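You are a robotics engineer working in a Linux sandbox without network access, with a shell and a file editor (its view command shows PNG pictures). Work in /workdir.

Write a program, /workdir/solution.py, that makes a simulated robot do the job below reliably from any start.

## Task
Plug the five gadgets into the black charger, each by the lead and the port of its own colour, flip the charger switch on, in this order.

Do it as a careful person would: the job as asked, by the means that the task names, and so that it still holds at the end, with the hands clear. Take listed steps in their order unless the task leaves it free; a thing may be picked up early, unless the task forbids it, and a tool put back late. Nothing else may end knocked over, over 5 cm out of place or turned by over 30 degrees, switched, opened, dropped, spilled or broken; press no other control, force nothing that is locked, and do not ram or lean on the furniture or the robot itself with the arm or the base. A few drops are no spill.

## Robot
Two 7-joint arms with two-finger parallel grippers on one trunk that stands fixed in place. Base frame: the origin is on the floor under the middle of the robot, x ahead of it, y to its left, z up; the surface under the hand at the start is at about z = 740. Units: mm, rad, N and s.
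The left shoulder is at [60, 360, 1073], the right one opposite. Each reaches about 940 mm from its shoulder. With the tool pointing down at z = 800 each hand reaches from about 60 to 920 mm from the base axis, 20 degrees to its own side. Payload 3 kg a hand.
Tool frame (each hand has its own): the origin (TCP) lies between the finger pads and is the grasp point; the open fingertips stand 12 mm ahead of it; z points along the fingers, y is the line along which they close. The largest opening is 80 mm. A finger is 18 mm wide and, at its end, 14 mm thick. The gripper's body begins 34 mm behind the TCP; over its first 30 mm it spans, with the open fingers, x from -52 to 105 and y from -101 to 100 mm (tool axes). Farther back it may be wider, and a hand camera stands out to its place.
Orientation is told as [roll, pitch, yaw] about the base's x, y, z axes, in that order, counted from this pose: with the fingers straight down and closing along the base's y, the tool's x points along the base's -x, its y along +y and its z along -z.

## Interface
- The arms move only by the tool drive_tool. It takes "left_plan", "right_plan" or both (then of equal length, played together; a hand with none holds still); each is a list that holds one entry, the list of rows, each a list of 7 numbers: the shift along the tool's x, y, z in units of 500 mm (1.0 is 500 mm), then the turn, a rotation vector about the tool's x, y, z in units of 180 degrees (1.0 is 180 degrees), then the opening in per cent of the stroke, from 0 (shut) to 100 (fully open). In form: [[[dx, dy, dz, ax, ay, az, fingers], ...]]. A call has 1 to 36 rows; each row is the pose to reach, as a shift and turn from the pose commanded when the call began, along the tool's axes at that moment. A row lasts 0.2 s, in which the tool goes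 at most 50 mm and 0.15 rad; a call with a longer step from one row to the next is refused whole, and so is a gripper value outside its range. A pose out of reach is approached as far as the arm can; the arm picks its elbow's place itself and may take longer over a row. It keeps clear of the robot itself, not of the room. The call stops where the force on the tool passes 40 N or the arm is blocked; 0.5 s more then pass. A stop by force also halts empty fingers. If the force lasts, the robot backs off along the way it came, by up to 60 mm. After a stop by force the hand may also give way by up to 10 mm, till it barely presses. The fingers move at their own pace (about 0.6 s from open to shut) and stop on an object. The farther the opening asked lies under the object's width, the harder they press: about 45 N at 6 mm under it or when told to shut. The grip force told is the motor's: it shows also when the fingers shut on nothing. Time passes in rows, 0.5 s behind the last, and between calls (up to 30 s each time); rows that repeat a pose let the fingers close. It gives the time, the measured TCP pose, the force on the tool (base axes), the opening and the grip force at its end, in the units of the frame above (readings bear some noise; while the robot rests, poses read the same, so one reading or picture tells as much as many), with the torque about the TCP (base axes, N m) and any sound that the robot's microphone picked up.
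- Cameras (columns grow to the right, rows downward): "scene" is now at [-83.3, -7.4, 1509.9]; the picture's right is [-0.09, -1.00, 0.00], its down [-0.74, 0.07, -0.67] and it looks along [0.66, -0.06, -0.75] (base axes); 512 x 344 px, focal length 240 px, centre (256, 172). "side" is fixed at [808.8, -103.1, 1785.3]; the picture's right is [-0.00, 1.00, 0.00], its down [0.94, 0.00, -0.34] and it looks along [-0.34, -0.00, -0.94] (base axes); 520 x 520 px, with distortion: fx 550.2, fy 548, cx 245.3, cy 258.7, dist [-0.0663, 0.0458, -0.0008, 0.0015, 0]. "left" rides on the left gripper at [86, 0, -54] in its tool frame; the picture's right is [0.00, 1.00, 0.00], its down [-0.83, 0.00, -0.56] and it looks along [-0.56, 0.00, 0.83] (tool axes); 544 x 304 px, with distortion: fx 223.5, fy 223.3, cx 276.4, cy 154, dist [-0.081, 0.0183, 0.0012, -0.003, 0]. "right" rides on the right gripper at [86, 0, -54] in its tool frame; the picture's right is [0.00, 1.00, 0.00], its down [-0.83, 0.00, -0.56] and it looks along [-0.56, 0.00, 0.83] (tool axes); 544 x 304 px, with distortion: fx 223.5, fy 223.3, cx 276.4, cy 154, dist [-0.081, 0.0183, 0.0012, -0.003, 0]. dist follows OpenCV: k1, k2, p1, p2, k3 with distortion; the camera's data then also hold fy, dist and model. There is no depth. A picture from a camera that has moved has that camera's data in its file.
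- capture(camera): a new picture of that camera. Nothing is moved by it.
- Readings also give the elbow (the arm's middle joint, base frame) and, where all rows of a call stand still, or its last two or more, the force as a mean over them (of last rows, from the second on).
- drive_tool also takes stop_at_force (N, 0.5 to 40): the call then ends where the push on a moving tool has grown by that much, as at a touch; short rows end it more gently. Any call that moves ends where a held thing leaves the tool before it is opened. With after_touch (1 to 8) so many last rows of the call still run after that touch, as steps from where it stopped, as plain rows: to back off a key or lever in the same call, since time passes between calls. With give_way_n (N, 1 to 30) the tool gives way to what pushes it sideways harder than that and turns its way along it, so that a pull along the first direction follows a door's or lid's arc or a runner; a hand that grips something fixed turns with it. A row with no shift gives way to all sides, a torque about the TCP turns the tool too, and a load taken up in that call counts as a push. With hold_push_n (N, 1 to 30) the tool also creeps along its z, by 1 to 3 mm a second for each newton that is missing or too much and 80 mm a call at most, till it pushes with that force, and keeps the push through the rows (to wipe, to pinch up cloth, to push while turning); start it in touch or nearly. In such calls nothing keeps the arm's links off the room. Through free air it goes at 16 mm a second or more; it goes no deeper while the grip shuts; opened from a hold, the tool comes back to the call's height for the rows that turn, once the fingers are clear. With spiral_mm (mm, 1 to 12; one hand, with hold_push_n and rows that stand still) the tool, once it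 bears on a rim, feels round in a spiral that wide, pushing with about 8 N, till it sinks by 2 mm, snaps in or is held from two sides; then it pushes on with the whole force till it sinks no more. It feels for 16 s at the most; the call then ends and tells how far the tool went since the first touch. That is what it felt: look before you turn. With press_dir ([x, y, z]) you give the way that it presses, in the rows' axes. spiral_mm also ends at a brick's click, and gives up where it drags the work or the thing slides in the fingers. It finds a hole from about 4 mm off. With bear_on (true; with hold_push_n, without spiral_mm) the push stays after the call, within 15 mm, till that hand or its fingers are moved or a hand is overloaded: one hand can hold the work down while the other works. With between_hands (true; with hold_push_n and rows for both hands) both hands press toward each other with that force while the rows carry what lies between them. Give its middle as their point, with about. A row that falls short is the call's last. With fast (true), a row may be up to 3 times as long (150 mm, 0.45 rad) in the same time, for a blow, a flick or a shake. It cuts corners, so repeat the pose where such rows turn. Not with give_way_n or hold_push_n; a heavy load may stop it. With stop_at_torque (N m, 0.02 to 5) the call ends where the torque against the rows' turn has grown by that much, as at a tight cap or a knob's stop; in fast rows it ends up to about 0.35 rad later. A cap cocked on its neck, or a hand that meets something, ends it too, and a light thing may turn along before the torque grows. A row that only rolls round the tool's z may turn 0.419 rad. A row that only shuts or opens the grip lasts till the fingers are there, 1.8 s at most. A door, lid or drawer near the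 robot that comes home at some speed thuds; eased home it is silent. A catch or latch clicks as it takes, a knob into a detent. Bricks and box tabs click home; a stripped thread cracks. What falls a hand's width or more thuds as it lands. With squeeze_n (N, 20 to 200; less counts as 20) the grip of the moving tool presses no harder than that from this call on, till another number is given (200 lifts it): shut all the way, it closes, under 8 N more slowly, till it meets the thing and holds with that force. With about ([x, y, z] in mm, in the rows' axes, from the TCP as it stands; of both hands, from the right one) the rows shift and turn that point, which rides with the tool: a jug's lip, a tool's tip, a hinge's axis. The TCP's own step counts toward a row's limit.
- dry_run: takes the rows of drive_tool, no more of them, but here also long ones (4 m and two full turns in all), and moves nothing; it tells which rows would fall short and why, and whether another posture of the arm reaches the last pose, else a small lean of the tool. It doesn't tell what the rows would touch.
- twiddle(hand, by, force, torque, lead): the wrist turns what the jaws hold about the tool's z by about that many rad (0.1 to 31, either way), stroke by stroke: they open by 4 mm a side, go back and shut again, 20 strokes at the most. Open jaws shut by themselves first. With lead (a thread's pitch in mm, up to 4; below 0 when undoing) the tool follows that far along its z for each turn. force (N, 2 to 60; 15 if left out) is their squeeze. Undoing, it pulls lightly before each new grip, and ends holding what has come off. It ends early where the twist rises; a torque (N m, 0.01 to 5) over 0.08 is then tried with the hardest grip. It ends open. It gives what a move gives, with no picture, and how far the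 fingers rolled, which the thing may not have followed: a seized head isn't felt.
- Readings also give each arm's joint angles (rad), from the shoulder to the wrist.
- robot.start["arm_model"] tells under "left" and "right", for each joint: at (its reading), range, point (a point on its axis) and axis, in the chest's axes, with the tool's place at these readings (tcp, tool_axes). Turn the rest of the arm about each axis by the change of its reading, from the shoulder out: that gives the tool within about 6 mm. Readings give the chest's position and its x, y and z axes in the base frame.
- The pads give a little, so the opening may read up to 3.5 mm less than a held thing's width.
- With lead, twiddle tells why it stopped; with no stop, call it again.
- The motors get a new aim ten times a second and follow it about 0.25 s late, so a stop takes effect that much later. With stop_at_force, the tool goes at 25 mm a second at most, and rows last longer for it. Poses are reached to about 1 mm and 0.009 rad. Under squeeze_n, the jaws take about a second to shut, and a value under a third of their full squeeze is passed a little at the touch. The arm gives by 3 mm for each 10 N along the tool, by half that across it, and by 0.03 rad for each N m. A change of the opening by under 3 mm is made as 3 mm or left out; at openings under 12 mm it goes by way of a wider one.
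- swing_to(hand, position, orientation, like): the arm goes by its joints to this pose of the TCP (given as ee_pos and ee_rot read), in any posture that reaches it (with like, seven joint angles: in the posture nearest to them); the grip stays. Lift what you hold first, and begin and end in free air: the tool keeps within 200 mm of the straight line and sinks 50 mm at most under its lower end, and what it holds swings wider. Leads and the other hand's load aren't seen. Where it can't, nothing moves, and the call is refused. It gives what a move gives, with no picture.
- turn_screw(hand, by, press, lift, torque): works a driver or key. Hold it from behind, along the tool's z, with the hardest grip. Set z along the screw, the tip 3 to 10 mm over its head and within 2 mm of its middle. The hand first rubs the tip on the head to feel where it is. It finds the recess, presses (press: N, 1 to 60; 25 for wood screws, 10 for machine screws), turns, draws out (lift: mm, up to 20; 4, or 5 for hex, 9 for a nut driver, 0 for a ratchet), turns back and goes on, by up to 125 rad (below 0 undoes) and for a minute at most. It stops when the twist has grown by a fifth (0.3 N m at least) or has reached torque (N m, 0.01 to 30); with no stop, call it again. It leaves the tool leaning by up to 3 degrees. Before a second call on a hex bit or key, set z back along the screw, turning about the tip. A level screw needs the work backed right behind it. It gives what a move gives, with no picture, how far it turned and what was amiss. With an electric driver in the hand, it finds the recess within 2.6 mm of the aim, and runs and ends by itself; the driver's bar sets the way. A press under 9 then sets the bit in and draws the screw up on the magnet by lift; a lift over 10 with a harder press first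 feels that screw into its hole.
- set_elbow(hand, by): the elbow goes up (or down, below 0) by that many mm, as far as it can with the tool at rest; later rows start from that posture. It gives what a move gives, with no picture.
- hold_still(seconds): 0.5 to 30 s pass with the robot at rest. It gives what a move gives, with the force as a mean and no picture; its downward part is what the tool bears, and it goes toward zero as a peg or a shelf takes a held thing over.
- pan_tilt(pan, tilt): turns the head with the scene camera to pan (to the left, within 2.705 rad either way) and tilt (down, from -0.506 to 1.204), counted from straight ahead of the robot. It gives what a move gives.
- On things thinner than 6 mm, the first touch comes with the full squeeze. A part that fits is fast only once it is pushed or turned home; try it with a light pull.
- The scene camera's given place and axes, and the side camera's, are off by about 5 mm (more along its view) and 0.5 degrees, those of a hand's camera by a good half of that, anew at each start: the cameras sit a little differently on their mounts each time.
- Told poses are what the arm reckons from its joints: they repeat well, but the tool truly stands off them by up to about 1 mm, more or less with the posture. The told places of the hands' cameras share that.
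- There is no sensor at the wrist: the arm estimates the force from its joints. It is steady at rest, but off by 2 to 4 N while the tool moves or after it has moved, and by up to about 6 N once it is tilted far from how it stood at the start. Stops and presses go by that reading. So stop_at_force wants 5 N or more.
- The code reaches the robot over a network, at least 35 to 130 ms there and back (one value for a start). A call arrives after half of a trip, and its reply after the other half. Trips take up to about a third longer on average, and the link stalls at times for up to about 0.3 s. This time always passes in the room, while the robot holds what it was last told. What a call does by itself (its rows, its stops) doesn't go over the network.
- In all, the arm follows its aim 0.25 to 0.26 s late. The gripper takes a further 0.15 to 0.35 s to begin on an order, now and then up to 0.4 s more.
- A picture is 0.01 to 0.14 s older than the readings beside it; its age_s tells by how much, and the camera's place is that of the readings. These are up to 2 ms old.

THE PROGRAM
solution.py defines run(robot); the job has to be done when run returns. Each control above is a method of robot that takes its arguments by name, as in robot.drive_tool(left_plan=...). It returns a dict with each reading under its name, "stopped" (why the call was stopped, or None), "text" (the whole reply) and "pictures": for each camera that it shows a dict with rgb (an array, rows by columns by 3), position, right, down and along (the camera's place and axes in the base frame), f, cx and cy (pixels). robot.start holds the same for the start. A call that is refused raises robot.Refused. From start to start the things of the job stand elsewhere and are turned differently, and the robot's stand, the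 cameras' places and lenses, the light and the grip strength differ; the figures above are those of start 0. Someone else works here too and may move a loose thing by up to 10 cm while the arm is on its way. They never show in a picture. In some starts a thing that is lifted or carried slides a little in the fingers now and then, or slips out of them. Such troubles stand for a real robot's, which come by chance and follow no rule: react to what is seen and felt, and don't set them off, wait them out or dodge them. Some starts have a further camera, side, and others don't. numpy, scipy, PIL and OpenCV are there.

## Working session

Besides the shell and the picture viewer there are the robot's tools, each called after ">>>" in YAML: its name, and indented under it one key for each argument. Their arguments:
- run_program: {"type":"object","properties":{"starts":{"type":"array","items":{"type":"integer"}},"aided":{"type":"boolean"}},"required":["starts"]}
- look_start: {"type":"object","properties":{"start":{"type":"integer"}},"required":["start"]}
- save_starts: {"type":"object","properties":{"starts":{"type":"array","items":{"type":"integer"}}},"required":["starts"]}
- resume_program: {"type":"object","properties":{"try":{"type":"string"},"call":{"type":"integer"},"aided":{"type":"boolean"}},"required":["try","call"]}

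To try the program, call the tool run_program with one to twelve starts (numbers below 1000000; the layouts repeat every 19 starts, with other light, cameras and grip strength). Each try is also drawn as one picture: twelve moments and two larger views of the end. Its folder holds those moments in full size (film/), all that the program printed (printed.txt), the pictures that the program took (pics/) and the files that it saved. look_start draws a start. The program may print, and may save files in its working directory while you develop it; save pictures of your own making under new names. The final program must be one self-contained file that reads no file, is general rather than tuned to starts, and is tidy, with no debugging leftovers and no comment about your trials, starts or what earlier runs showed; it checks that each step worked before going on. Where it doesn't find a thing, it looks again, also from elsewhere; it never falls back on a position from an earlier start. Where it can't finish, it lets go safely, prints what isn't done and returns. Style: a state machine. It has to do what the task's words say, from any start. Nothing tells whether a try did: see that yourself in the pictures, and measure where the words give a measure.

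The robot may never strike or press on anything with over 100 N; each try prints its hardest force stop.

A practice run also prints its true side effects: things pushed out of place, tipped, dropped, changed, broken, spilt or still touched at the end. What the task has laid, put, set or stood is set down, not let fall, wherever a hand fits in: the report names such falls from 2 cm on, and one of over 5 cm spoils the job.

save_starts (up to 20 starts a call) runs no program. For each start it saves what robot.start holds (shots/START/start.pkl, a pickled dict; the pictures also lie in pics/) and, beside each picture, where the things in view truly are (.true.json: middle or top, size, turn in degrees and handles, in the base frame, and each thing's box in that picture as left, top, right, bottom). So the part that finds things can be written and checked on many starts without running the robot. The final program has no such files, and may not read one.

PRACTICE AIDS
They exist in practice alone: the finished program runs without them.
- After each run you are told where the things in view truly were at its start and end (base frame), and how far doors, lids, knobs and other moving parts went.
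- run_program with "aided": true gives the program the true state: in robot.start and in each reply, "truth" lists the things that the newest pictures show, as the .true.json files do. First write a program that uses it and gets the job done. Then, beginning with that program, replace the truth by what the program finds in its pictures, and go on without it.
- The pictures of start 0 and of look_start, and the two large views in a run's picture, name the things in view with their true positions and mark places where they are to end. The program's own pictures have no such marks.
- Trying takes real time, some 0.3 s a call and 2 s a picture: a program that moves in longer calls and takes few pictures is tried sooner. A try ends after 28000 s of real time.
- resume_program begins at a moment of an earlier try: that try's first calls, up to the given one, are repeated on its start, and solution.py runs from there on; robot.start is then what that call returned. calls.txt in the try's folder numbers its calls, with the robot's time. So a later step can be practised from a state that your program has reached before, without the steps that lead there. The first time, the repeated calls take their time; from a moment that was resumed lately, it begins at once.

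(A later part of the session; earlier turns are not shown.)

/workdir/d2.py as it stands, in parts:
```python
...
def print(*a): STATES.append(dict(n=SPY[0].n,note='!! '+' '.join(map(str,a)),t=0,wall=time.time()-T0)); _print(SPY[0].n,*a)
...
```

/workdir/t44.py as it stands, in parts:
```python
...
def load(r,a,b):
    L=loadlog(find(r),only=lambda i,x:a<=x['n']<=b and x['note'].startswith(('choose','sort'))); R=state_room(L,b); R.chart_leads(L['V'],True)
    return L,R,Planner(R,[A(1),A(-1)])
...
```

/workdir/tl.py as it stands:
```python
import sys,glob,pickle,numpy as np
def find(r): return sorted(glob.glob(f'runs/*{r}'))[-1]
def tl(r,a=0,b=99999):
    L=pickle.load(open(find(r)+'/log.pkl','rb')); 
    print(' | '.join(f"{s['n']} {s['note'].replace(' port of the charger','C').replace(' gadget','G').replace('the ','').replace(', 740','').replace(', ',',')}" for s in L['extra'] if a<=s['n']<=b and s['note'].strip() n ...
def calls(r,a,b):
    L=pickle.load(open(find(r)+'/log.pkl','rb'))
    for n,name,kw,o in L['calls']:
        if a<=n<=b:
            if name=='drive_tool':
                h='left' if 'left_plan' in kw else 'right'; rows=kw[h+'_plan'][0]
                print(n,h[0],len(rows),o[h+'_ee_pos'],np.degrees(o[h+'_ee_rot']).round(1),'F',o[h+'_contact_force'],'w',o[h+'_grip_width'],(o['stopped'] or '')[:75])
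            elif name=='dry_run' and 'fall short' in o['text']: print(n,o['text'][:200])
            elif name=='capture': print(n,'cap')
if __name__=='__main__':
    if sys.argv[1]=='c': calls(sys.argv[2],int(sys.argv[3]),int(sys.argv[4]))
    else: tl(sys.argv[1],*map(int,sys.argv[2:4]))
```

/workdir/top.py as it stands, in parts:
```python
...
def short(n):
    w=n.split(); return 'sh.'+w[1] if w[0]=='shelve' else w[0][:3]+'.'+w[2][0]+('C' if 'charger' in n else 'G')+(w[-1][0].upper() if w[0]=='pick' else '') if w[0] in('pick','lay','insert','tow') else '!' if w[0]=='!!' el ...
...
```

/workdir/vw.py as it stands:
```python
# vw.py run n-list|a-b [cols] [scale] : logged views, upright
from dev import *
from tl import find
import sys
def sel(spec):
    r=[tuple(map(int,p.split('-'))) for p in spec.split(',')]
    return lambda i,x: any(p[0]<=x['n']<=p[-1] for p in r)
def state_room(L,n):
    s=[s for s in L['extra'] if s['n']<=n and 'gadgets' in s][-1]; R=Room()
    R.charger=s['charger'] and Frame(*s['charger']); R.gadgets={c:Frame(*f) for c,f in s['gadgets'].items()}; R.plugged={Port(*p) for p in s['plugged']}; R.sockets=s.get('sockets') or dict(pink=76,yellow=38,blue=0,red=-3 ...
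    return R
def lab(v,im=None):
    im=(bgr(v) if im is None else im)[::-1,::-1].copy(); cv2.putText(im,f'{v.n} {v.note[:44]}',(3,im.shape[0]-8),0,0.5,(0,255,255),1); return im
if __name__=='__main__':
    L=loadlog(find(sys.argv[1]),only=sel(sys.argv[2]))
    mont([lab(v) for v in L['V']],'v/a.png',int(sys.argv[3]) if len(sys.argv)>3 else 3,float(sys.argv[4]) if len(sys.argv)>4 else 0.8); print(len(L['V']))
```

View /workdir/v/a.png

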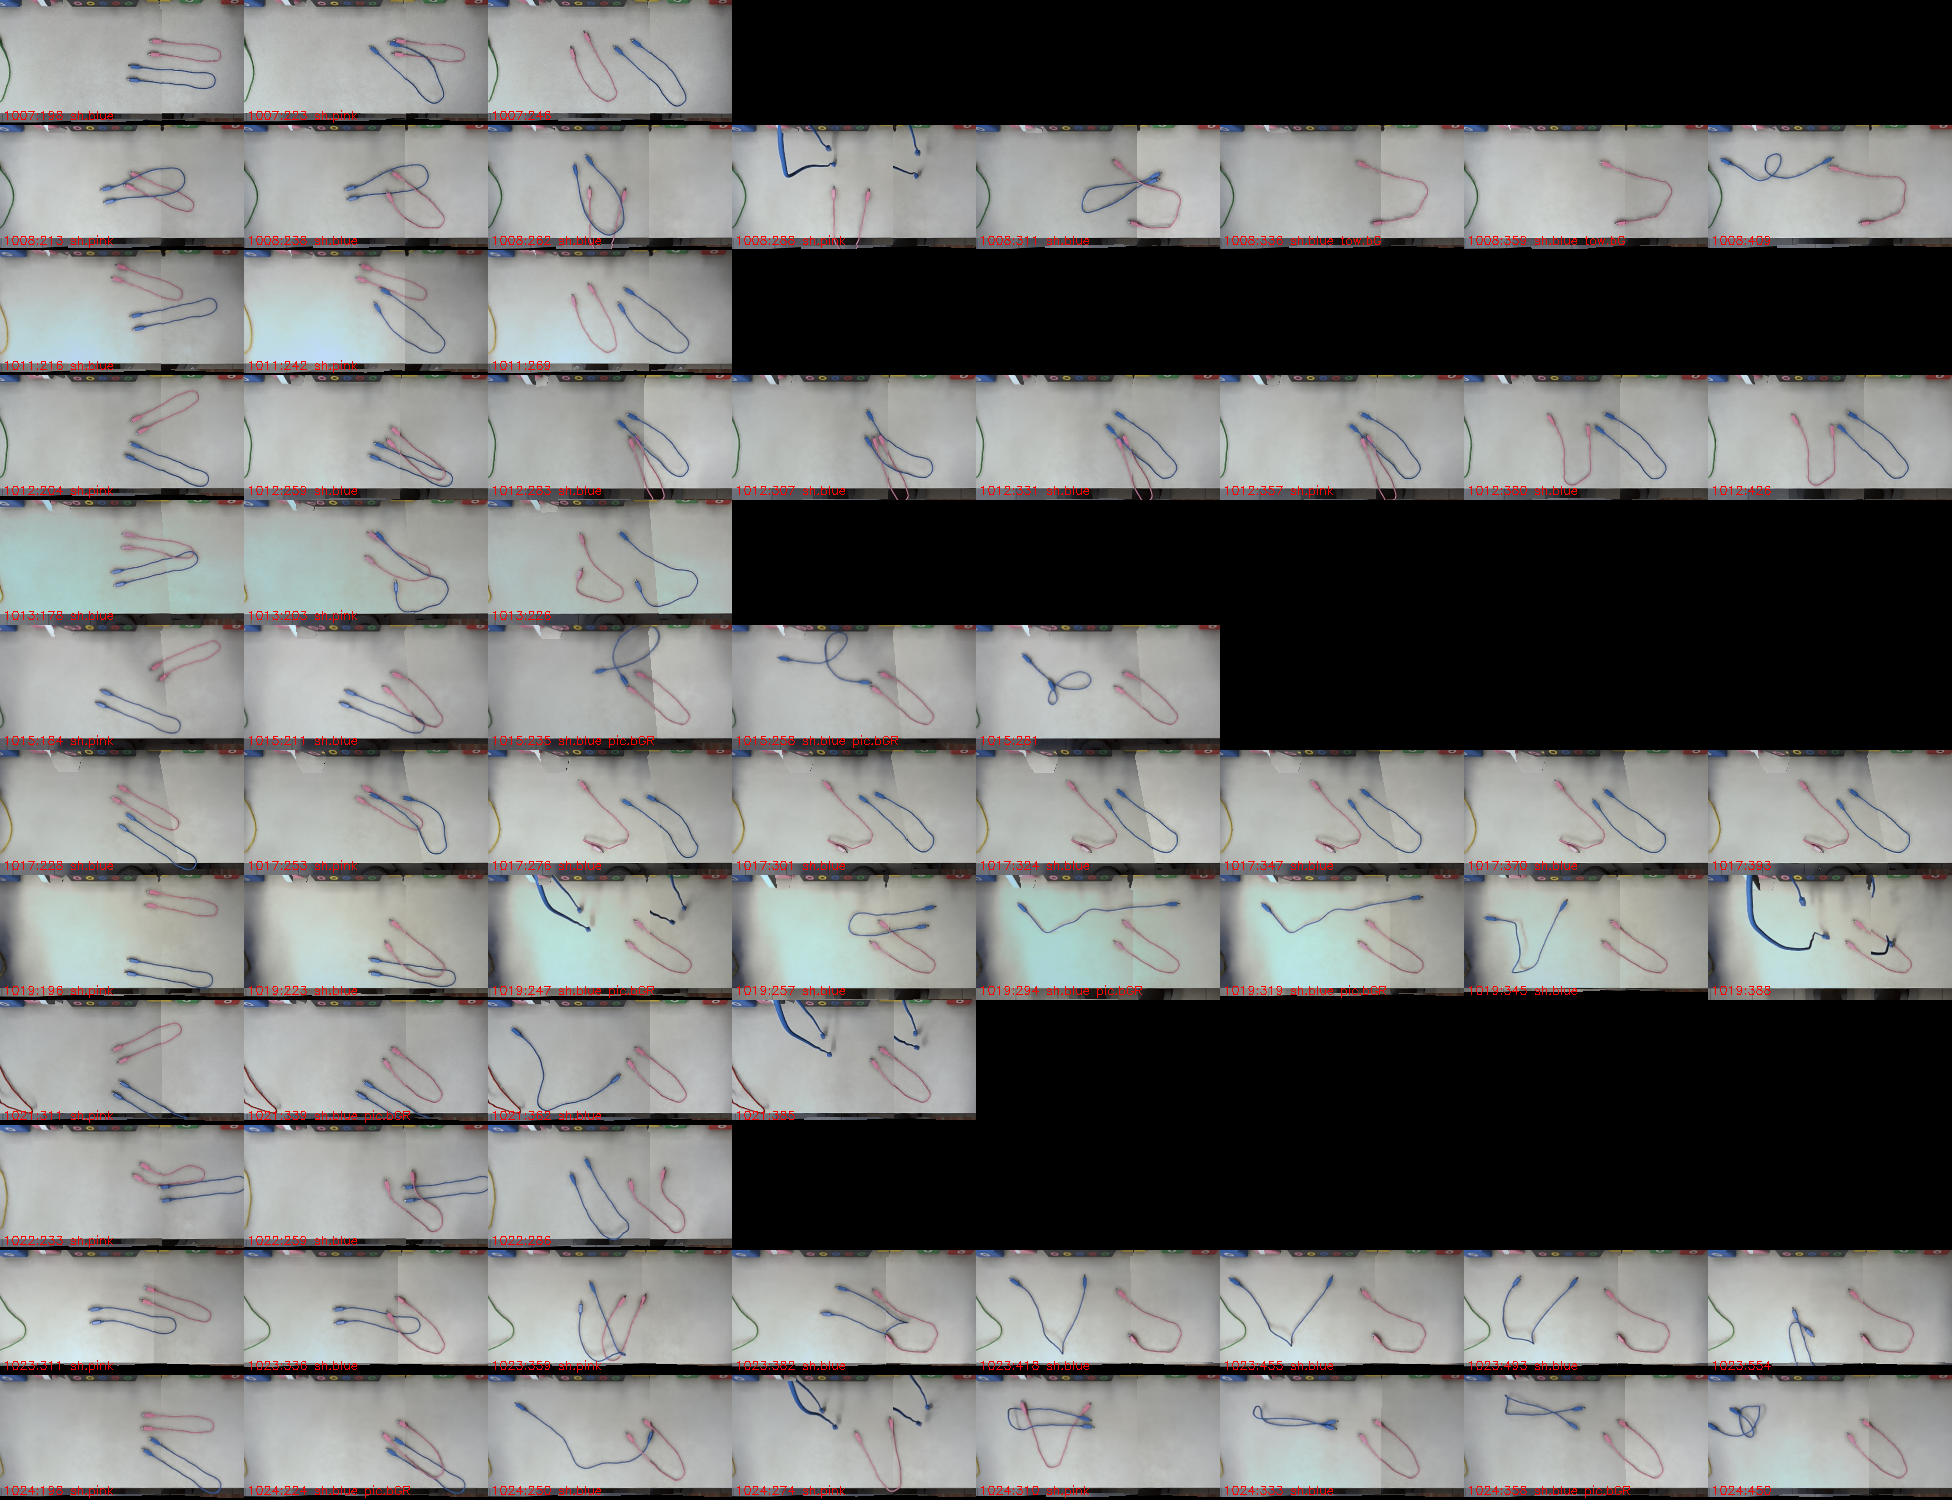

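```bash
cd /workdir && cat > t50.py <<'E'
# for each shelve that hoisted: pinch pose and release pose
import sys,glob,pickle,numpy as np
for r in sorted(glob.glob(f'runs/{sys.argv[1]}_*')):
    L=pickle.load(open(r+'/log.pkl','rb')); S=L['extra']
    for s,t in zip(S,S[1:]):
        if s['note'].startswith('shelve'):
            C=[(n,kw,o) for n,name,kw,o in L['calls'] if s['n']<n<=t['n'] and name=='drive_tool']
            held=[]
            for n,kw,o in C:
                h='left' if 'left_plan' in kw else 'right'
                if 0.5<o[h+'_grip_width']<6: held.append((h,o[h+'_ee_pos'],np.degrees(o[h+'_ee_rot']),o[h+'_grip_width']))
            if len(held)>1 and (len(sys.argv)<3 or held[0][0]==sys.argv[2]):
                f=lambda x:f"({x[1][0]-s['charger'][0]:.0f},{x[1][1]-s['charger'][1]:.0f},{x[1][2]-740:.0f}) yaw {x[2][2]:.0f} lean {-x[2][1]:.0f} w {x[3]}"
                print(r[-4:],s['n'],s['note'][7:-2],held[0][0][0],f(held[0]),'->',f(held[-1]))
E
python t50.py 021 right
```

```text
1007 206 blue r (-229,-354,12) yaw 15 lean -0 w 1.5 -> (-295,-295,13) yaw -42 lean 0 w 1.5
1007 229 pink r (-168,-367,13) yaw -45 lean -0 w 1.9 -> (-299,-58,13) yaw -65 lean 0 w 1.9
1008 221 pink r (-251,-281,12) yaw -45 lean -0 w 2.0 -> (-295,-296,13) yaw -42 lean -0 w 2.0
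1008 244 blue r (-142,-256,12) yaw -180 lean -0 w 1.8 -> (-299,-59,15) yaw 115 lean -0 w 1.7
1008 271 blue r (-324,-41,12) yaw 75 lean -0 w 1.3 -> (-300,-58,12) yaw 115 lean 0 w 1.3
1008 294 pink r (-322,7,12) yaw 0 lean -0 w 2.0 -> (-294,-296,13) yaw 138 lean -0 w 2.0
1008 318 blue r (-231,-9,12) yaw -180 lean 0 w 2.1 -> (-300,-58,16) yaw 115 lean 0 w 2.1
1011 225 blue r (-155,-360,12) yaw 0 lean -0 w 2.3 -> (-295,-296,12) yaw -42 lean -0 w 2.3
1011 251 pink r (-127,-248,13) yaw 150 lean -0 w 2.1 -> (-300,-58,12) yaw 115 lean -0 w 2.1
1012 265 blue r (-317,-334,14) yaw 165 lean 15 w 1.7 -> (-293,-297,14) yaw 138 lean 15 w 1.7
1012 290 blue r (-300,-270,12) yaw 75 lean 0 w 2.0 -> (-295,-295,13) yaw 138 lean 0 w 2.0
1012 314 blue r (-276,-309,12) yaw 0 lean 0 w 2.0 -> (-295,-295,12) yaw -42 lean 0 w 2.0
1012 340 blue r (-292,-303,12) yaw -30 lean -0 w 2.0 -> (-295,-295,13) yaw -42 lean -0 w 2.0
1012 363 pink r (-319,-219,12) yaw 15 lean -0 w 1.4 -> (-299,-58,13) yaw -65 lean 0 w 1.4
1012 386 blue r (-297,-306,12) yaw -30 lean -0 w 2.0 -> (-295,-295,13) yaw -42 lean 0 w 2.0
1012 409 blue r (-297,-298,12) yaw -45 lean -0 w 2.0 -> (-294,-295,13) yaw -42 lean -0 w 2.0
1013 186 blue r (-197,-268,13) yaw -75 lean -0 w 2.1 -> (-295,-295,13) yaw -42 lean -0 w 2.1
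1013 209 pink r (-235,-227,15) yaw 90 lean 28 w 1.2 -> (-297,-63,15) yaw 115 lean 28 w 0.9
1015 192 pink r (-43,-369,14) yaw 30 lean 15 w 1.9 -> (-297,-293,14) yaw -42 lean 15 w 1.9
1015 217 blue r (-322,-231,12) yaw -75 lean -0 w 2.2 -> (-300,-59,13) yaw -65 lean 0 w 2.2
1017 236 blue r (-322,-285,12) yaw 45 lean -0 w 1.5 -> (-295,-295,12) yaw -42 lean -0 w 1.5
1017 259 pink r (-220,-173,15) yaw 60 lean 28 w 1.3 -> (-298,-63,15) yaw 115 lean 28 w 1.1
1017 283 blue r (-322,-321,12) yaw -60 lean -0 w 2.2 -> (-295,-296,13) yaw -42 lean -0 w 2.2
1017 307 blue r (-304,-292,13) yaw -60 lean 0 w 2.2 -> (-295,-295,13) yaw -42 lean 0 w 2.2
1017 330 blue r (-298,-300,12) yaw -45 lean 0 w 2.0 -> (-294,-295,12) yaw -42 lean -0 w 2.0
1017 353 blue r (-299,-296,12) yaw -45 lean 0 w 2.0 -> (-295,-296,12) yaw -42 lean 0 w 2.0
1017 376 blue r (-298,-299,12) yaw -45 lean -0 w 2.0 -> (-295,-295,12) yaw -42 lean -0 w 2.0
1019 204 pink r (-101,-352,12) yaw -45 lean -0 w 2.2 -> (-295,-295,16) yaw -42 lean -0 w 2.2
1019 229 blue r (-307,-344,12) yaw 180 lean -0 w 2.4 -> (-300,-58,13) yaw 115 lean 0 w 2.3
1021 320 pink r (-65,-244,14) yaw 30 lean 15 w 2.0 -> (-297,-293,14) yaw -42 lean 15 w 2.0
1021 368 blue r (-324,165,12) yaw 45 lean -0 w 2.0 -> (-299,-58,12) yaw 115 lean -0 w 2.0
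1022 242 pink r (-123,-318,13) yaw 45 lean 0 w 2.1 -> (-295,-295,13) yaw -42 lean -0 w 2.1
1022 268 blue r (-171,-455,13) yaw 165 lean 0 w 2.1 -> (-300,-59,13) yaw 115 lean -0 w 1.8
1023 319 pink r (-195,-338,12) yaw -15 lean -0 w 2.1 -> (-295,-295,12) yaw -42 lean 0 w 2.1
1023 342 blue r (-234,-222,12) yaw -45 lean -0 w 2.1 -> (-300,-58,13) yaw -65 lean -0 w 2.1
1023 365 pink r (-272,-31,12) yaw 0 lean 0 w 2.1 -> (-296,-295,13) yaw 138 lean -0 w 2.3
1023 537 blue r (-274,125,12) yaw 45 lean 0 w 2.5 -> (-300,-58,13) yaw 115 lean 0 w 2.5
1024 207 pink r (-138,-352,12) yaw 0 lean 0 w 2.4 -> (-295,-295,12) yaw -42 lean 0 w 2.4
1024 256 blue r (-271,39,12) yaw -120 lean -0 w 2.4 -> (-300,-58,13) yaw 115 lean -0 w 2.4
1024 280 pink r (-320,-148,16) yaw 30 lean -0 w 1.8 -> (-320,-147,16) yaw 30 lean -0 w 1.8
1024 316 pink r (-275,81,12) yaw 105 lean 0 w 2.4 -> (-296,-295,12) yaw 138 lean -0 w 2.4
```

```bash
cd /workdir && python vw.py 021_start1019 229-256 3 0.8; cp v/a.png v/b.png; python tl.py c 021_start1019 229 250
```

```text
4
229 cap
231 r 12 [405.9, -217.1, 820.2] [ 0.   5.  30.1] F [-0.1, -0.7, 2.0] w 23.9 
232 cap
235 r 22 [355.9, -243.9, 801.9] [  0.   0. 180.] F [1.9, 1.0, 1.8] w 23.9 
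236 r 1 [356.0, -243.9, 802.0] [  0.    0.  179.8] F [1.9, 0.9, 1.8] w 23.9 
237 r 3 [354.7, -243.6, 766.9] [  0.    0.  179.9] F [-1.2, 0.7, 1.9] w 23.9 
238 r 14 [355.2, -244.4, 752.4] [  0.    0.  179.8] F [-0.5, -0.6, 2.6] w 23.9 stopped in row 13 (right hand): the force on the tool changed by as much as
239 r 1 [355.3, -244.2, 752.4] [  0.    0.  179.8] F [0.0, -0.4, 1.7] w 23.9 
240 r 6 [355.4, -244.2, 752.4] [  0.    0.  179.8] F [0.0, -0.3, 1.8] w 2.4 
241 r 22 [401.7, -0.4, 1075.6] [1.000e-01 0.000e+00 1.745e+02] F [-1.2, -0.6, 0.7] w 2.3 
242 r 15 [584.5, 145.2, 1075.6] [ 1.000e-01 -2.000e-01  1.151e+02] F [0.4, -1.4, 2.4] w 2.3 
243 r 22 [382.7, 51.9, 861.6] [-1.000e-01  0.000e+00  1.151e+02] F [0.8, 1.3, 3.8] w 2.3 
244 r 7 [362.3, 42.1, 766.9] [-1.000e-01 -1.000e-01  1.151e+02] F [-0.4, -0.5, 2.4] w 2.3 
245 r 4 [362.6, 41.7, 752.7] [-1.000e-01 -1.000e-01  1.151e+02] F [0.2, -0.7, 3.2] w 2.3 
246 r 6 [362.5, 41.7, 752.7] [-1.000e-01 -1.000e-01  1.151e+02] F [0.2, -0.6, 3.0] w 24.2 
247 r 3 [362.6, 41.6, 797.6] [-1.000e-01  0.000e+00  1.151e+02] F [0.9, -0.3, 0.7] w 24.2 
249 r 21 [557.1, 69.7, 1030.3] [ 0.1 27.2  0. ] F [-0.3, -1.4, 0.7] w 80.0 
250 cap
```

View /workdir/v/b.png

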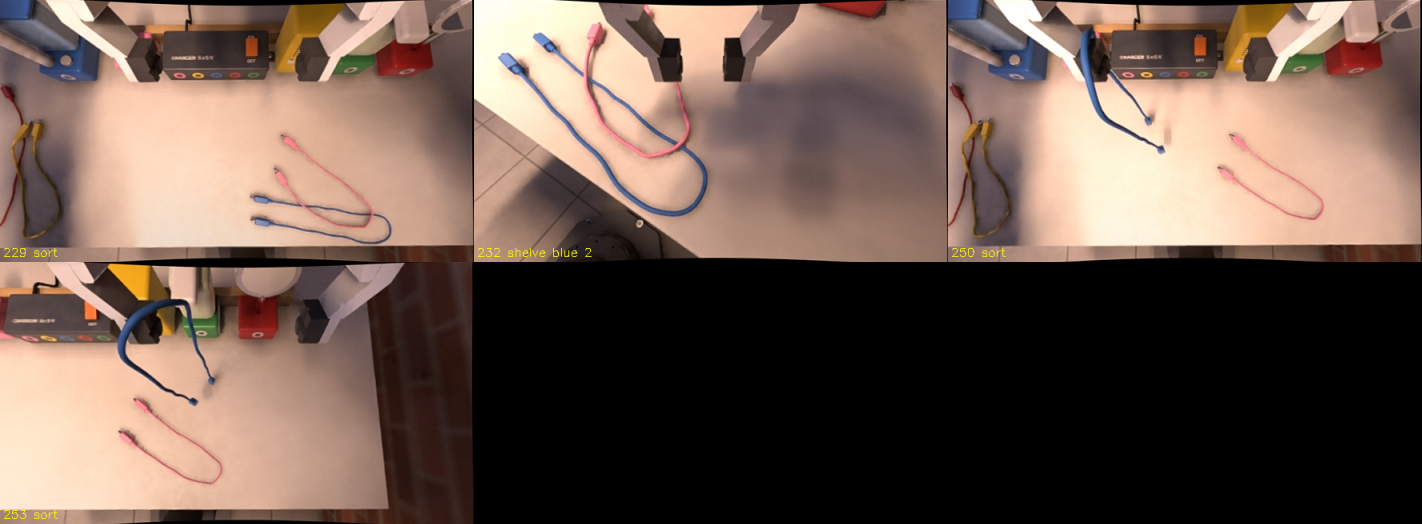

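```bash
cd /workdir && grep -n "LANES" -A3 src_v20/c_shapes.py | head; cat > t51.py <<'E'
# per try: the steps spent on each colour
import sys,glob,pickle,re
from top import short
for run in sys.argv[2:]:
  for r in sorted(glob.glob(f'runs/{run}_*')):
    try: S=pickle.load(open(r+'/log.pkl','rb'))['extra']
    except Exception: continue
    out=[]
    for s in S:
        n=s['note']
        if n.split()[0] in('shelve','pick','lay','insert','tow','!!') and re.search(sys.argv[1],n) and not n.startswith('pick'):
            out.append(short(n))
    print(r[5:8],r.split('start')[1],' '.join(out)[:260].replace('ins.','I').replace('lay.','l').replace('tow.','T').replace('sh.',''))
E
python t51.py 'blue|pink' 019 020 021
```

```text
019 4 pink blue IpG IpC IbG lbC IbC
019 6 ! pink blue lbG blue blue blue IpG IpC lbG IbG IbC
019 7 pink blue IpG IpC lbG lbG ! TbG IbG IbC
019 9 pink blue blue IpG IpC IbG IbC
020 228 blue pink IpG IpC IbG lbC IbC ! ! ! ! ! ! ! ! ! !
020 229 blue pink IpG ! TpC IpC IbG IbC ! ! ! ! ! ! ! ! ! ! ! ! ! !
020 230 pink blue IpG IpC IbG IbC
020 231 pink blue IpG IpC IbG lbC IbC
020 233 blue pink IpG IpC lbG lbG IbG lbC IbC
020 236 pink blue blue blue blue lpG lpG IpG IpC IbG lbC IbC
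020 238 pink blue ! blue ! blue lbG blue lpG lpG IpG lpC IpC lbG lbG lbG ! TbG lbG IbG IbC
020 239 pink blue IpG IpC IbG lbC lbC IbC
020 240 blue lbG pink blue blue IpG IpC IbG lbC IbC
020 241 ! ! pink lpG lpG lpG ! TpG lpG lpG IpG lpC IpC IbG IbC
021 1007 blue pink IpG IpC IbG IbC
021 1008 pink blue blue pink blue blue TbG blue TbG blue lbG lbG IbG IbC IpG lpC IpC
021 1011 blue pink IpG IpC IbG ! lbG lbG lbG ! TbG lbG IbG ! IbG IbC
021 1012 pink blue blue blue blue pink blue blue IpG IpC lbG lbG IbG IbC
021 1013 blue pink lpG IpG IpC lbG IbG IbC
021 1015 pink blue blue lbG blue lbG lbG lbG IbG IbC IpG IpC
021 1017 blue pink blue blue blue blue blue lpG lpG IpG IpC lbG IbG IbC
021 1019 pink blue blue ! blue lbG blue ! TbG blue ! TbG blue ! TbG ! ! TbG lbG lbG lbG ! TbG IpG ! TpC IpC ! TbG IbG ! TbC IbC
021 1021 pink blue lbG blue ! ! lbG lbG lbG ! TbG lbG lbG lbG ! TbG lbG lbG lbG ! TbG lbG lbG IbG IbC IpG IpC
021 1022 pink blue IbG IbC IpG IpC
021 1023 pink blue pink blue lbG blue lbG blue lbG blue lbG blue lbG lbG lbG ! TbG IbG IbC IpG ! TpC IpC
021 1024 pink blue lbG blue pink lpG pink blue TbG blue lbG blue lbG blue lbG lbG lbG lbG ! TbG lbG lbG lbG ! TbG lbG IbG ! TbC lbC ! TbC IbC IpG IpC
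```

```bash
cd /workdir && python t51.py 'blue|pink' 015 016 017 018; grep -n "lane" src_v20/c_shapes.py src_v20/g_room.py | head -12; echo; python t51.py 'red|yellow|green' 021
```

```text
015 209 IpC lpG IpG !
015 210 IpC lpG lpG IpG ! TbC IbC lbG IbG
015 211 IpC lpG IpG IbC IbG
015 212 IpC IpG IbC IbG
015 213 ! TpC ! TpC ! TpC lpC IpC ! TpG ! TpG lpG IpG lbC IbC ! lbC IbC lbG IbG
015 214 IpC ! TpG lpG IpG ! TbC ! TbC ! TbC IbC lbG lbG IbG
015 215 ! IpC ! TpG lpG IpG ! !
015 216 IpC lpG IpG ! ! TbC ! TbC IbC ! ! TbG ! TbG lbG lbG IbG
015 217 IpC ! TpG lpG IpG IbC IbG
015 218 ! ! ! TpC ! TpC IbC IbG ! TpC ! ! ! ! ! ! ! ! ! ! ! ! ! ! !
016 4 pink blue blue blue !
016 6 pink blue ! blue ! pink blue pink ! !
016 7 pink blue blue blue !
016 9 pink blue blue blue !
017 4 !
017 6 ! !
017 7 ! TpG ! TpG !
017 9 !
018 4 
018 6 !
018 7 
018 9 ! !
src_v20/c_shapes.py:64:    """A lead: how far its bend is from its plugs when it lies doubled, the lane in which it
src_v20/c_shapes.py:68:    lane: tuple
src_v20/g_room.py:260:    def lane(self, colour):
src_v20/g_room.py:261:        """The frame of the bend of a lead that lies in its lane."""
src_v20/g_room.py:262:        return self.charger.shifted(*LEADS[colour].lane)
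src_v20/g_room.py:264:    def in_lane(self, colour):
src_v20/g_room.py:265:        u, v, _ = self.lane(colour).to_local(self.chart.trace(colour)).T
src_v20/g_room.py:268:    def lane_clutter(self, colour):
src_v20/g_room.py:269:        """How much of the other leads lies in a lead's lane."""
src_v20/g_room.py:270:        points = self.lane(colour).to_base(grid(np.arange(-20, LEADS[colour].half + 40, 2),

021 1007 yellow red green lgC IgC lgG lgG ! TgG ! TgG IgG IrC lrG IrG IyC IyG
021 1008 red yellow green lgC IgC lgG IgG IyC lyG IyG IrC lrG lrG IrG
021 1011 red green yellow lyC IyC IyG IgC lgG IgG IrC lrG IrG ! lrG IrG ! lrG ! TrG lrG ! ! TrG ! TrG ! TrG lrG IrG
021 1012 red yellow green lgC IgC lgG IgG IyC lyG IyG IrC lrG IrG
021 1013 green red yellow IyC IyG IrC lrG IrG IgC lgG IgG
021 1015 red yellow green ! TgC lgC lgC IgC lgG IgG IyC lyG lyG lyG ! TyG lyG IyG lrC IrC lrG IrG
021 1017 green yellow lyC red yellow lyC IyC lyG ! TyG lyG lyG ! TyG lyG IyG lrC IrC lrG IrG ! TgC ! TgC ! TgC ! TgC ! TgC ! TgC ! TgC ! TgC ! TgC ! TgC ! TgC ! TgC ! TgC ! tow
021 1019 green red yellow ! TyC lyC lyC lyC lyC ! TyC lyC IyC ! lyC lyC ! TyC lyC lyC lyC ! TyC IyC ! lyC ! lrC IrC lrG IrG IgC lgG IgG lyC IyC ! ! TyG ! TyG ! TyG lyG ! 
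021 1021 red lrC green yellow red lrC red lrC red lrC red lrC IrC lrG IrG IyC IyG IgC lgG lgG IgG
021 1022 red green yellow IyC IyG IgC IgG IrC lrC IrC ! TrG lrG IrG
021 1023 ! ! yellow red green IgC lgG lgG lgG ! TgG IgG IrC ! ! ! TrG ! ! ! ! lyC IyC IyG ! ! ! ! TrG ! ! ! ! ! TrG ! TrG ! ! ! ! ! ! !
021 1024 red green yellow lyC lyC lyC ! TyC IyC IyG IgC lgG IgG IrC ! lrG lrG lrG ! TrG ! ! TrG ! TrG IrG
```

```bash
cd /workdir && python top.py 021_start1019 380-2000 4; python tl.py 021_start1019 640 9999 4200
```

```text
30
655 pick yellowC [554,478,-6] left | 658 !! The fingers have no room at yellow plug. | 658 tow yellowC [555,478,-7] | 680 pick yellowC [572,97,-121] left | 691 lay yellowC [573,97,-114] [15,10,0,4,4] | 694 !! The left hand was stopped on its way. | 694 recover  | 697 survey  | 736 pick yellowC [589,57,-96] right | 750 lay yellowC [591,61,-93] [15,-10,180,4,1] | 756 pick yellowC [568,-35,-55] right | 767 lay yellowC [570,-29,-82] [15,-10,180,4,4] | 773 pick yellowC [568,-125,-55] right | 784 lay yellowC [575,-87,-108] [15,-10,180,-3,1] | 791 !! The yellow plug won't lie free. | 791 tow yellowC [508,-20,55] | 816 pick yellowC [543,-100,-100] right | 830 lay yellowC [546,-96,-99] [15,0,180,-3,1] | 837 pick yellowC [447,70,55] right | 850 insert yellowC [28,0,0,-8,1] | 907 !! The plug doesn't go into yellowC. | 907 lay yellowC [562,138,0] [28,0,0,-8,1] | 913 pick yellowC [477,295,55] right | 929 lay yellowC [471,283,48] [15,0,0,-10,1] | 935 !! The yellow plug won't lie free. | 935 tow yellowC [477,370,55] | 956 pick yellowC [594,47,-169] right | 970 lay yellowC [597,51,-169] [0,0,0,4,4] | 977 pick yellowC [568,-50,-55] right | 989 lay yellowC [561,-44,30] [15,0,0,4,4] | 995 pick yellowC [583,-155,-55] right | 1009 lay yellowC [569,-147,70] [15,-10,0,-10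,4] | 1015 !! The yellow plug won't lie free. | 1015 tow yellowC [583,-80,55] | 1042 pick yellowC [537,119,119] right | 1055 insert yellowC [28,0,0,-8,1] | 1124 !! The plug doesn't go into yellowC. | 1124 lay yellowC [562,138,0] [28,0,0,-8,1] | 1130 pick yellowC [492,70,-55] right | 1136 !! The yellow plug isn't where it was. | 1144 pick redC [637,554,34] left | 1155 lay redC [638,554,34] [0,0,0,-10,1] | 1162 pick redC [568,10,-55] left | 1173 insert redC [24,0,0,-5,1] | 1205 pick redG [607,559,81] left | 1216 lay redG [608,560,81] [15,0,0,-3,1] | 1223 pick redG [583,-110,-55] right | 1238 insert redG [24,0,0,-5,1] | 1269 pick greenC [592,634,20] left | 1281 insert greenC [24,0,0,-5,1] | 1313 pick greenG [544,428,77] left | 1324 lay greenG [546,427,76] [15,0,0,4,1] | 1331 pick greenG [568,-95,-55] right | 1345 insert greenG [28,0,0,-8,1] | 1377 pick blueG [562,247,58] left | 1381 !! The fingers have no room at blue plug. | 1381 tow blueG [562,246,60] | 1404 pick blueG [526,369,81] left | 1415 insert blueG [24,0,0,-5,1] | 1448 !! A blue plug is hard to get at. | 1448 tow blueC [582,259,-19] | 1470 pick blueC [555,241,-38] left | 1482 insert blueC [24,0,0,-5,1] | 1512 pick yellowC [553,-188,122] right | 1526 lay yellowC [557,-182,130] [0,0,0,-3,4] | 1532 pick yellowC [492,145,55] right | 1544 insert yellowC [28,0,0,-8,1] | 1575 pick yellowG [588,-196,1] right | 1579 !! The yellow plug isn't where it was. | 1586 pick yellowG [588,-196,1] right | 1601 !! The fingers didn't get yellow plug alone. | 1601 tow yellowG [587,-191,6] | 1624 pick yellowG [546,-82,24] right | 1637 !! The fingers didn't get yellow plug alone. | 1637 tow yellowG [545,-84,34] | 1658 pick yellowG [544,-88,40] right | 1671 !! The fingers didn't get yellow plug alone. | 1671 tow yellowG [545,-84,35] | 1694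 pick yellowG [442,-36,23] right | 1706 lay yellowG [444,-32,10] [28,0,0,-8,1] | 1712 pick yellowG [477,115,55] right | 1728 !! The fingers didn't get yellow plug alone. | 1728 tow yellowG [484,74,73] | 1739 !! The right hand was stopped on its way. | 1739 recover  | 1743 survey  | 1777 pick yellowG [423,26,-33] right | 1788 lay yellowG [426,21,-7] [28,0,0,-8,1] | 1795 pick yellowG [477,100,55] right | 1806 lay yellowG [480,74,87] [15,0,0,4,1] | 1812 !! The yellow plug won't lie free. | 1812 tow yellowG [403,-80,-55] | 1837 pick yellowG [398,-78,-27] right | 1850 !! The fingers didn't get yellow plug alone. | 1850 tow yellowG [398,-77,-28] | 1879 pick yellowG [503,66,33] right | 1890 lay yellowG [504,66,32] [15,0,0,-10,4] | 1896 pick yellowG [448,-35,-55] right | 1910 insert yellowG [28,0,0,-8,1] | 1948 switch  | 1963 confirm  | 1968 !! All is plugged in and on. wall 4794
```

View /workdir/v/a.png

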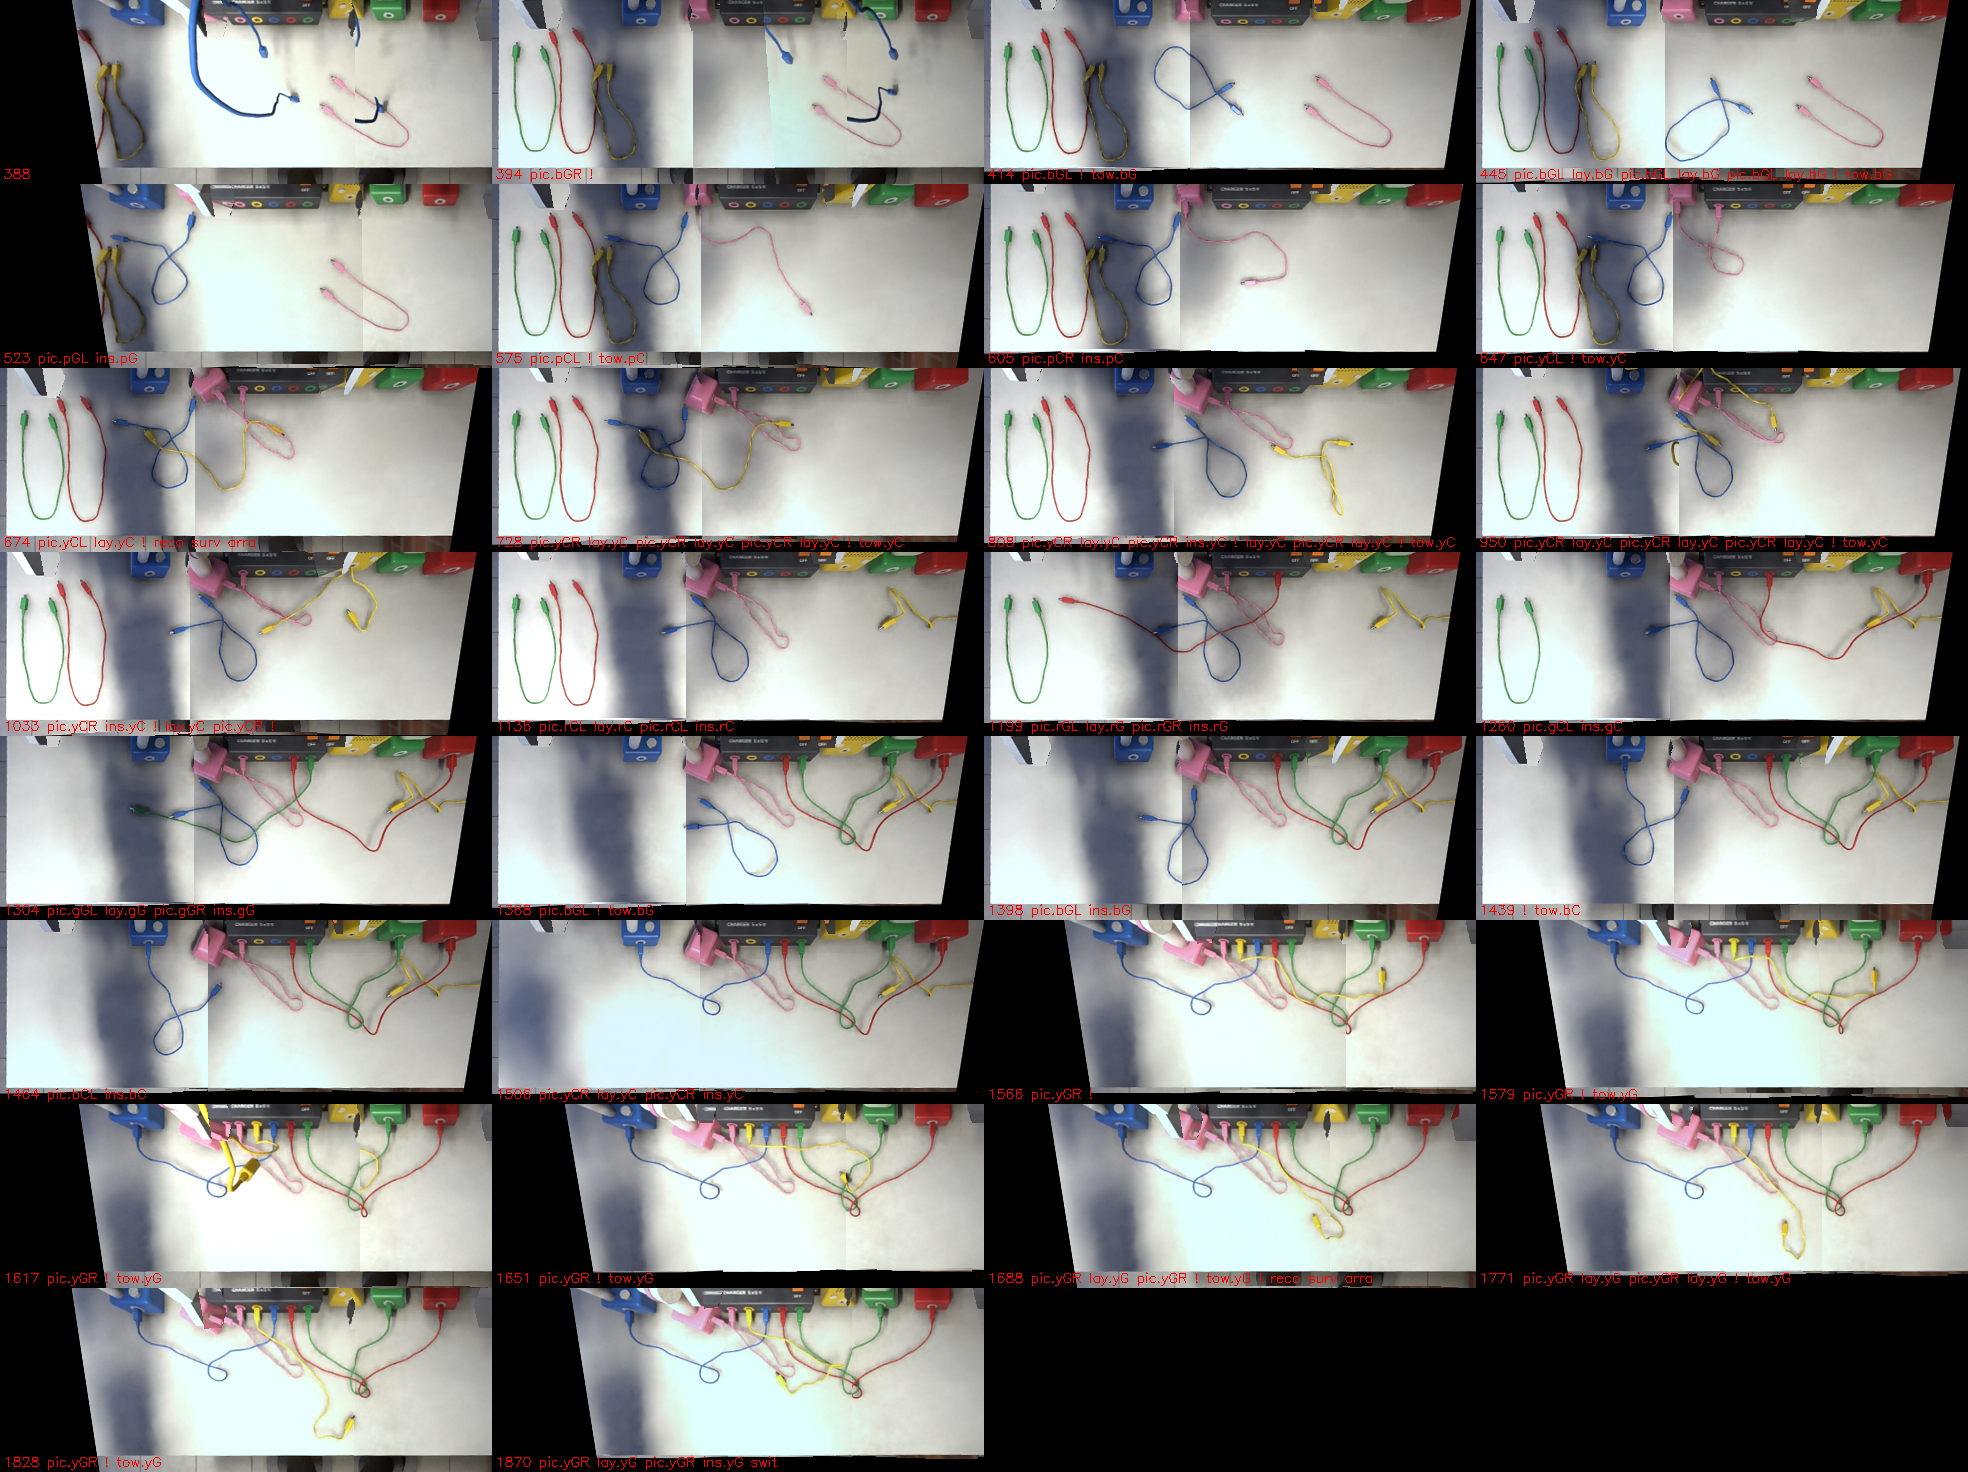

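```bash
cd /workdir && cat > t52.py <<'E'
import sys,glob,pickle,numpy as np
for r in sorted(glob.glob(f'runs/{sys.argv[1]}_*')):
    L=pickle.load(open(r+'/log.pkl','rb')); S=L['extra']
    for n,name,kw,o in L['calls']:
        st=o.get('stopped')
        if st and 'changed by as much' not in st:
            s=[s for s in S if s['n']<n][-1]; h='left' if 'left_plan' in kw else 'right'
            c=[s for s in S if s.get('charger')][-1]['charger']
            print(r[-4:],n,s['note'][:48],h[0],np.round(np.subtract(o[h+'_ee_pos'],c[:3])),np.degrees(o[h+'_ee_rot']).round(),'F',o[h+'_contact_force'],st[17:100])
E
python t52.py 021; python tl.py 021_start1011 380 9999 2600
```

```text
1007 134 shelve yellow 2 l [-294.  552.   14.] [ -0. -15.  94.] F [-1.1, -1.1, 1.6] (left hand): the force on the tool passed its limit at 40 N (the readings are from 
1011 168 shelve green 2 l [-318.  200.   15.] [  0. -15. 135.] F [0.5, -0.8, 0.7]  (left hand): the force on the tool passed its limit at 40 N (the readings are from
1011 205 shelve yellow 2 l [-305.  345.   13.] [ -0.  -0. 103.] F [0.4, 0.3, -1.4] (left hand): the force on the tool passed its limit at 40 N (the readings are from 
1012 150 shelve red 2 l [-295.  555.   12.] [ 0.  0. 94.] F [0.0, 0.6, 0.6] (left hand): the force on the tool passed its limit at 40 N (the readings are from 
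1012 417 shelve blue 2 r [-297. -298.   12.] [  0.   0. -45.] F [0.2, -1.3, -0.7]  (right hand): the force on the tool passed its limit at 40 N (the readings are fro
1019 946 tow the yellow port of the charger [477, 370, 74 l [-220.  202.   13.] [ 0.  0. 75.] F [1.8, -1.6, 0.0]  (left hand): the force on the tool passed its limit at 40 N (the readings are from
1022 189 shelve green 2 l [-294.  289.   15.] [   0.  -15. -180.] F [-1.3, -1.2, 0.7]  (left hand): the force on the tool passed its limit at 40 N (the readings are from
1023 256 shelve yellow 2 l [-294.  552.   14.] [  0. -15.  94.] F [-0.5, 1.3, 2.7] (left hand): the force on the tool passed its limit at 40 N (the readings are from 
1024 1271 pick the red gadget [462, -236, 740, 55] right r [-209. -285.   18.] [ -0. -15.  -1.] F [-1.0, 0.5, 1.4] (right hand): the force on the tool passed its limit at 40 N (the readings are from
387 insert blueG [24,0,0,-5,1] | 434 !! The plug doesn't go into blueG. | 434 lay blueG [517,286,0] [24,0,0,-5,1] | 440 pick blueG [533,269,0] left | 456 lay blueG [535,269,25] [15,0,0,4,4] | 462 pick blueG [473,284,55] left | 480 lay blueG [474,283,56] [0,0,0,-3,1] | 486 !! The blue plug won't lie free. | 486 tow blueG [533,254,0] | 509 pick blueG [534,253,25] right | 522 lay blueG [534,252,22] [15,0,0,4,4] | 528 pick blueG [533,299,55] left | 543 insert blueG [24,0,0,-5,1] | 550 !! The ring of blueG isn't where it was. | 550 recover  | 553 survey  | 585 push blue left | 599 pick blueG [458,273,35] right | 612 insert blueG [24,0,0,-5,1] | 645 pick blueC [516,-108,-63] right | 657 insert blueC [24,0,0,-5,1] | 685 pick yellowC [522,362,21] left | 698 lay yellowC [523,361,21] [15,0,0,-10,4] | 704 pick yellowC [534,134,-55] left | 716 insert yellowC [24,0,0,-5,1] | 748 pick yellowG [513,395,80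] left | 759 insert yellowG [28,0,0,-8,1] | 791 pick greenC [570,471,4] left | 803 insert greenC [24,0,0,-5,1] | 834 pick greenG [471,357,88] left | 845 lay greenG [474,355,88] [15,0,0,4,1] | 852 pick greenG [519,-241,-55] right | 866 insert greenG [28,0,0,-8,1] | 896 pick redC [501,328,-22] left | 910 insert redC [24,0,0,-5,1] | 943 pick redG [574,461,74] left | 954 lay redG [575,458,74] [15,0,0,-3,1] | 961 pick redG [519,-346,-55] right | 977 insert redG [24,0,0,-5,1] | 1019 !! The plug doesn't go into redG. | 1019 lay redG [523,-387,0] [24,0,0,-5,1] | 1025 pick redG [459,-361,55] right | 1040 insert redG [24,0,0,-5,1] | 1045 !! The ring of redG isn't where it was. | 1045 recover  | 1048 survey  | 1079 push red right | 1101 pick redG [469,-356,-13] left | 1116 lay redG [470,-355,-14] [15,0,0,-10,4] | 1122 !! The red plug won't lie free. | 1122 tow redG [534,-331,-30] | 1151 pick redG [460,-282,6] left | 1162 lay redG [459,-282,6] [15,0,0,-10,1] | 1168 pick redG [534,-331,-30] right | 1176 !! The red plug isn't where it was. | 1183 pick redG [537,-327,4] left | 1197 !! The fingers have no room at red plug. | 1197 tow redG [538,-325,6] | 1219 pick redG [538,-325,8] left | 1231 !! The fingers have no room at red plug. | 1231 tow redG [538,-325,9] | 1253 pick redG [503,-324,14] left | 1265 !! The fingers have no room at red plug. | 1265 tow redG [502,-325,15] | 1284 pick redG [503,-320,33] left | 1295 lay redG [503,-319,36] [15,-10,0,4,1] | 1301 pick redG [489,-271,30] right | 1316 insert redG [24,0,0,-5,1] | 1339 switch  | 1355 confirm  | 1360 !! All is plugged in and on. wall 2788
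```

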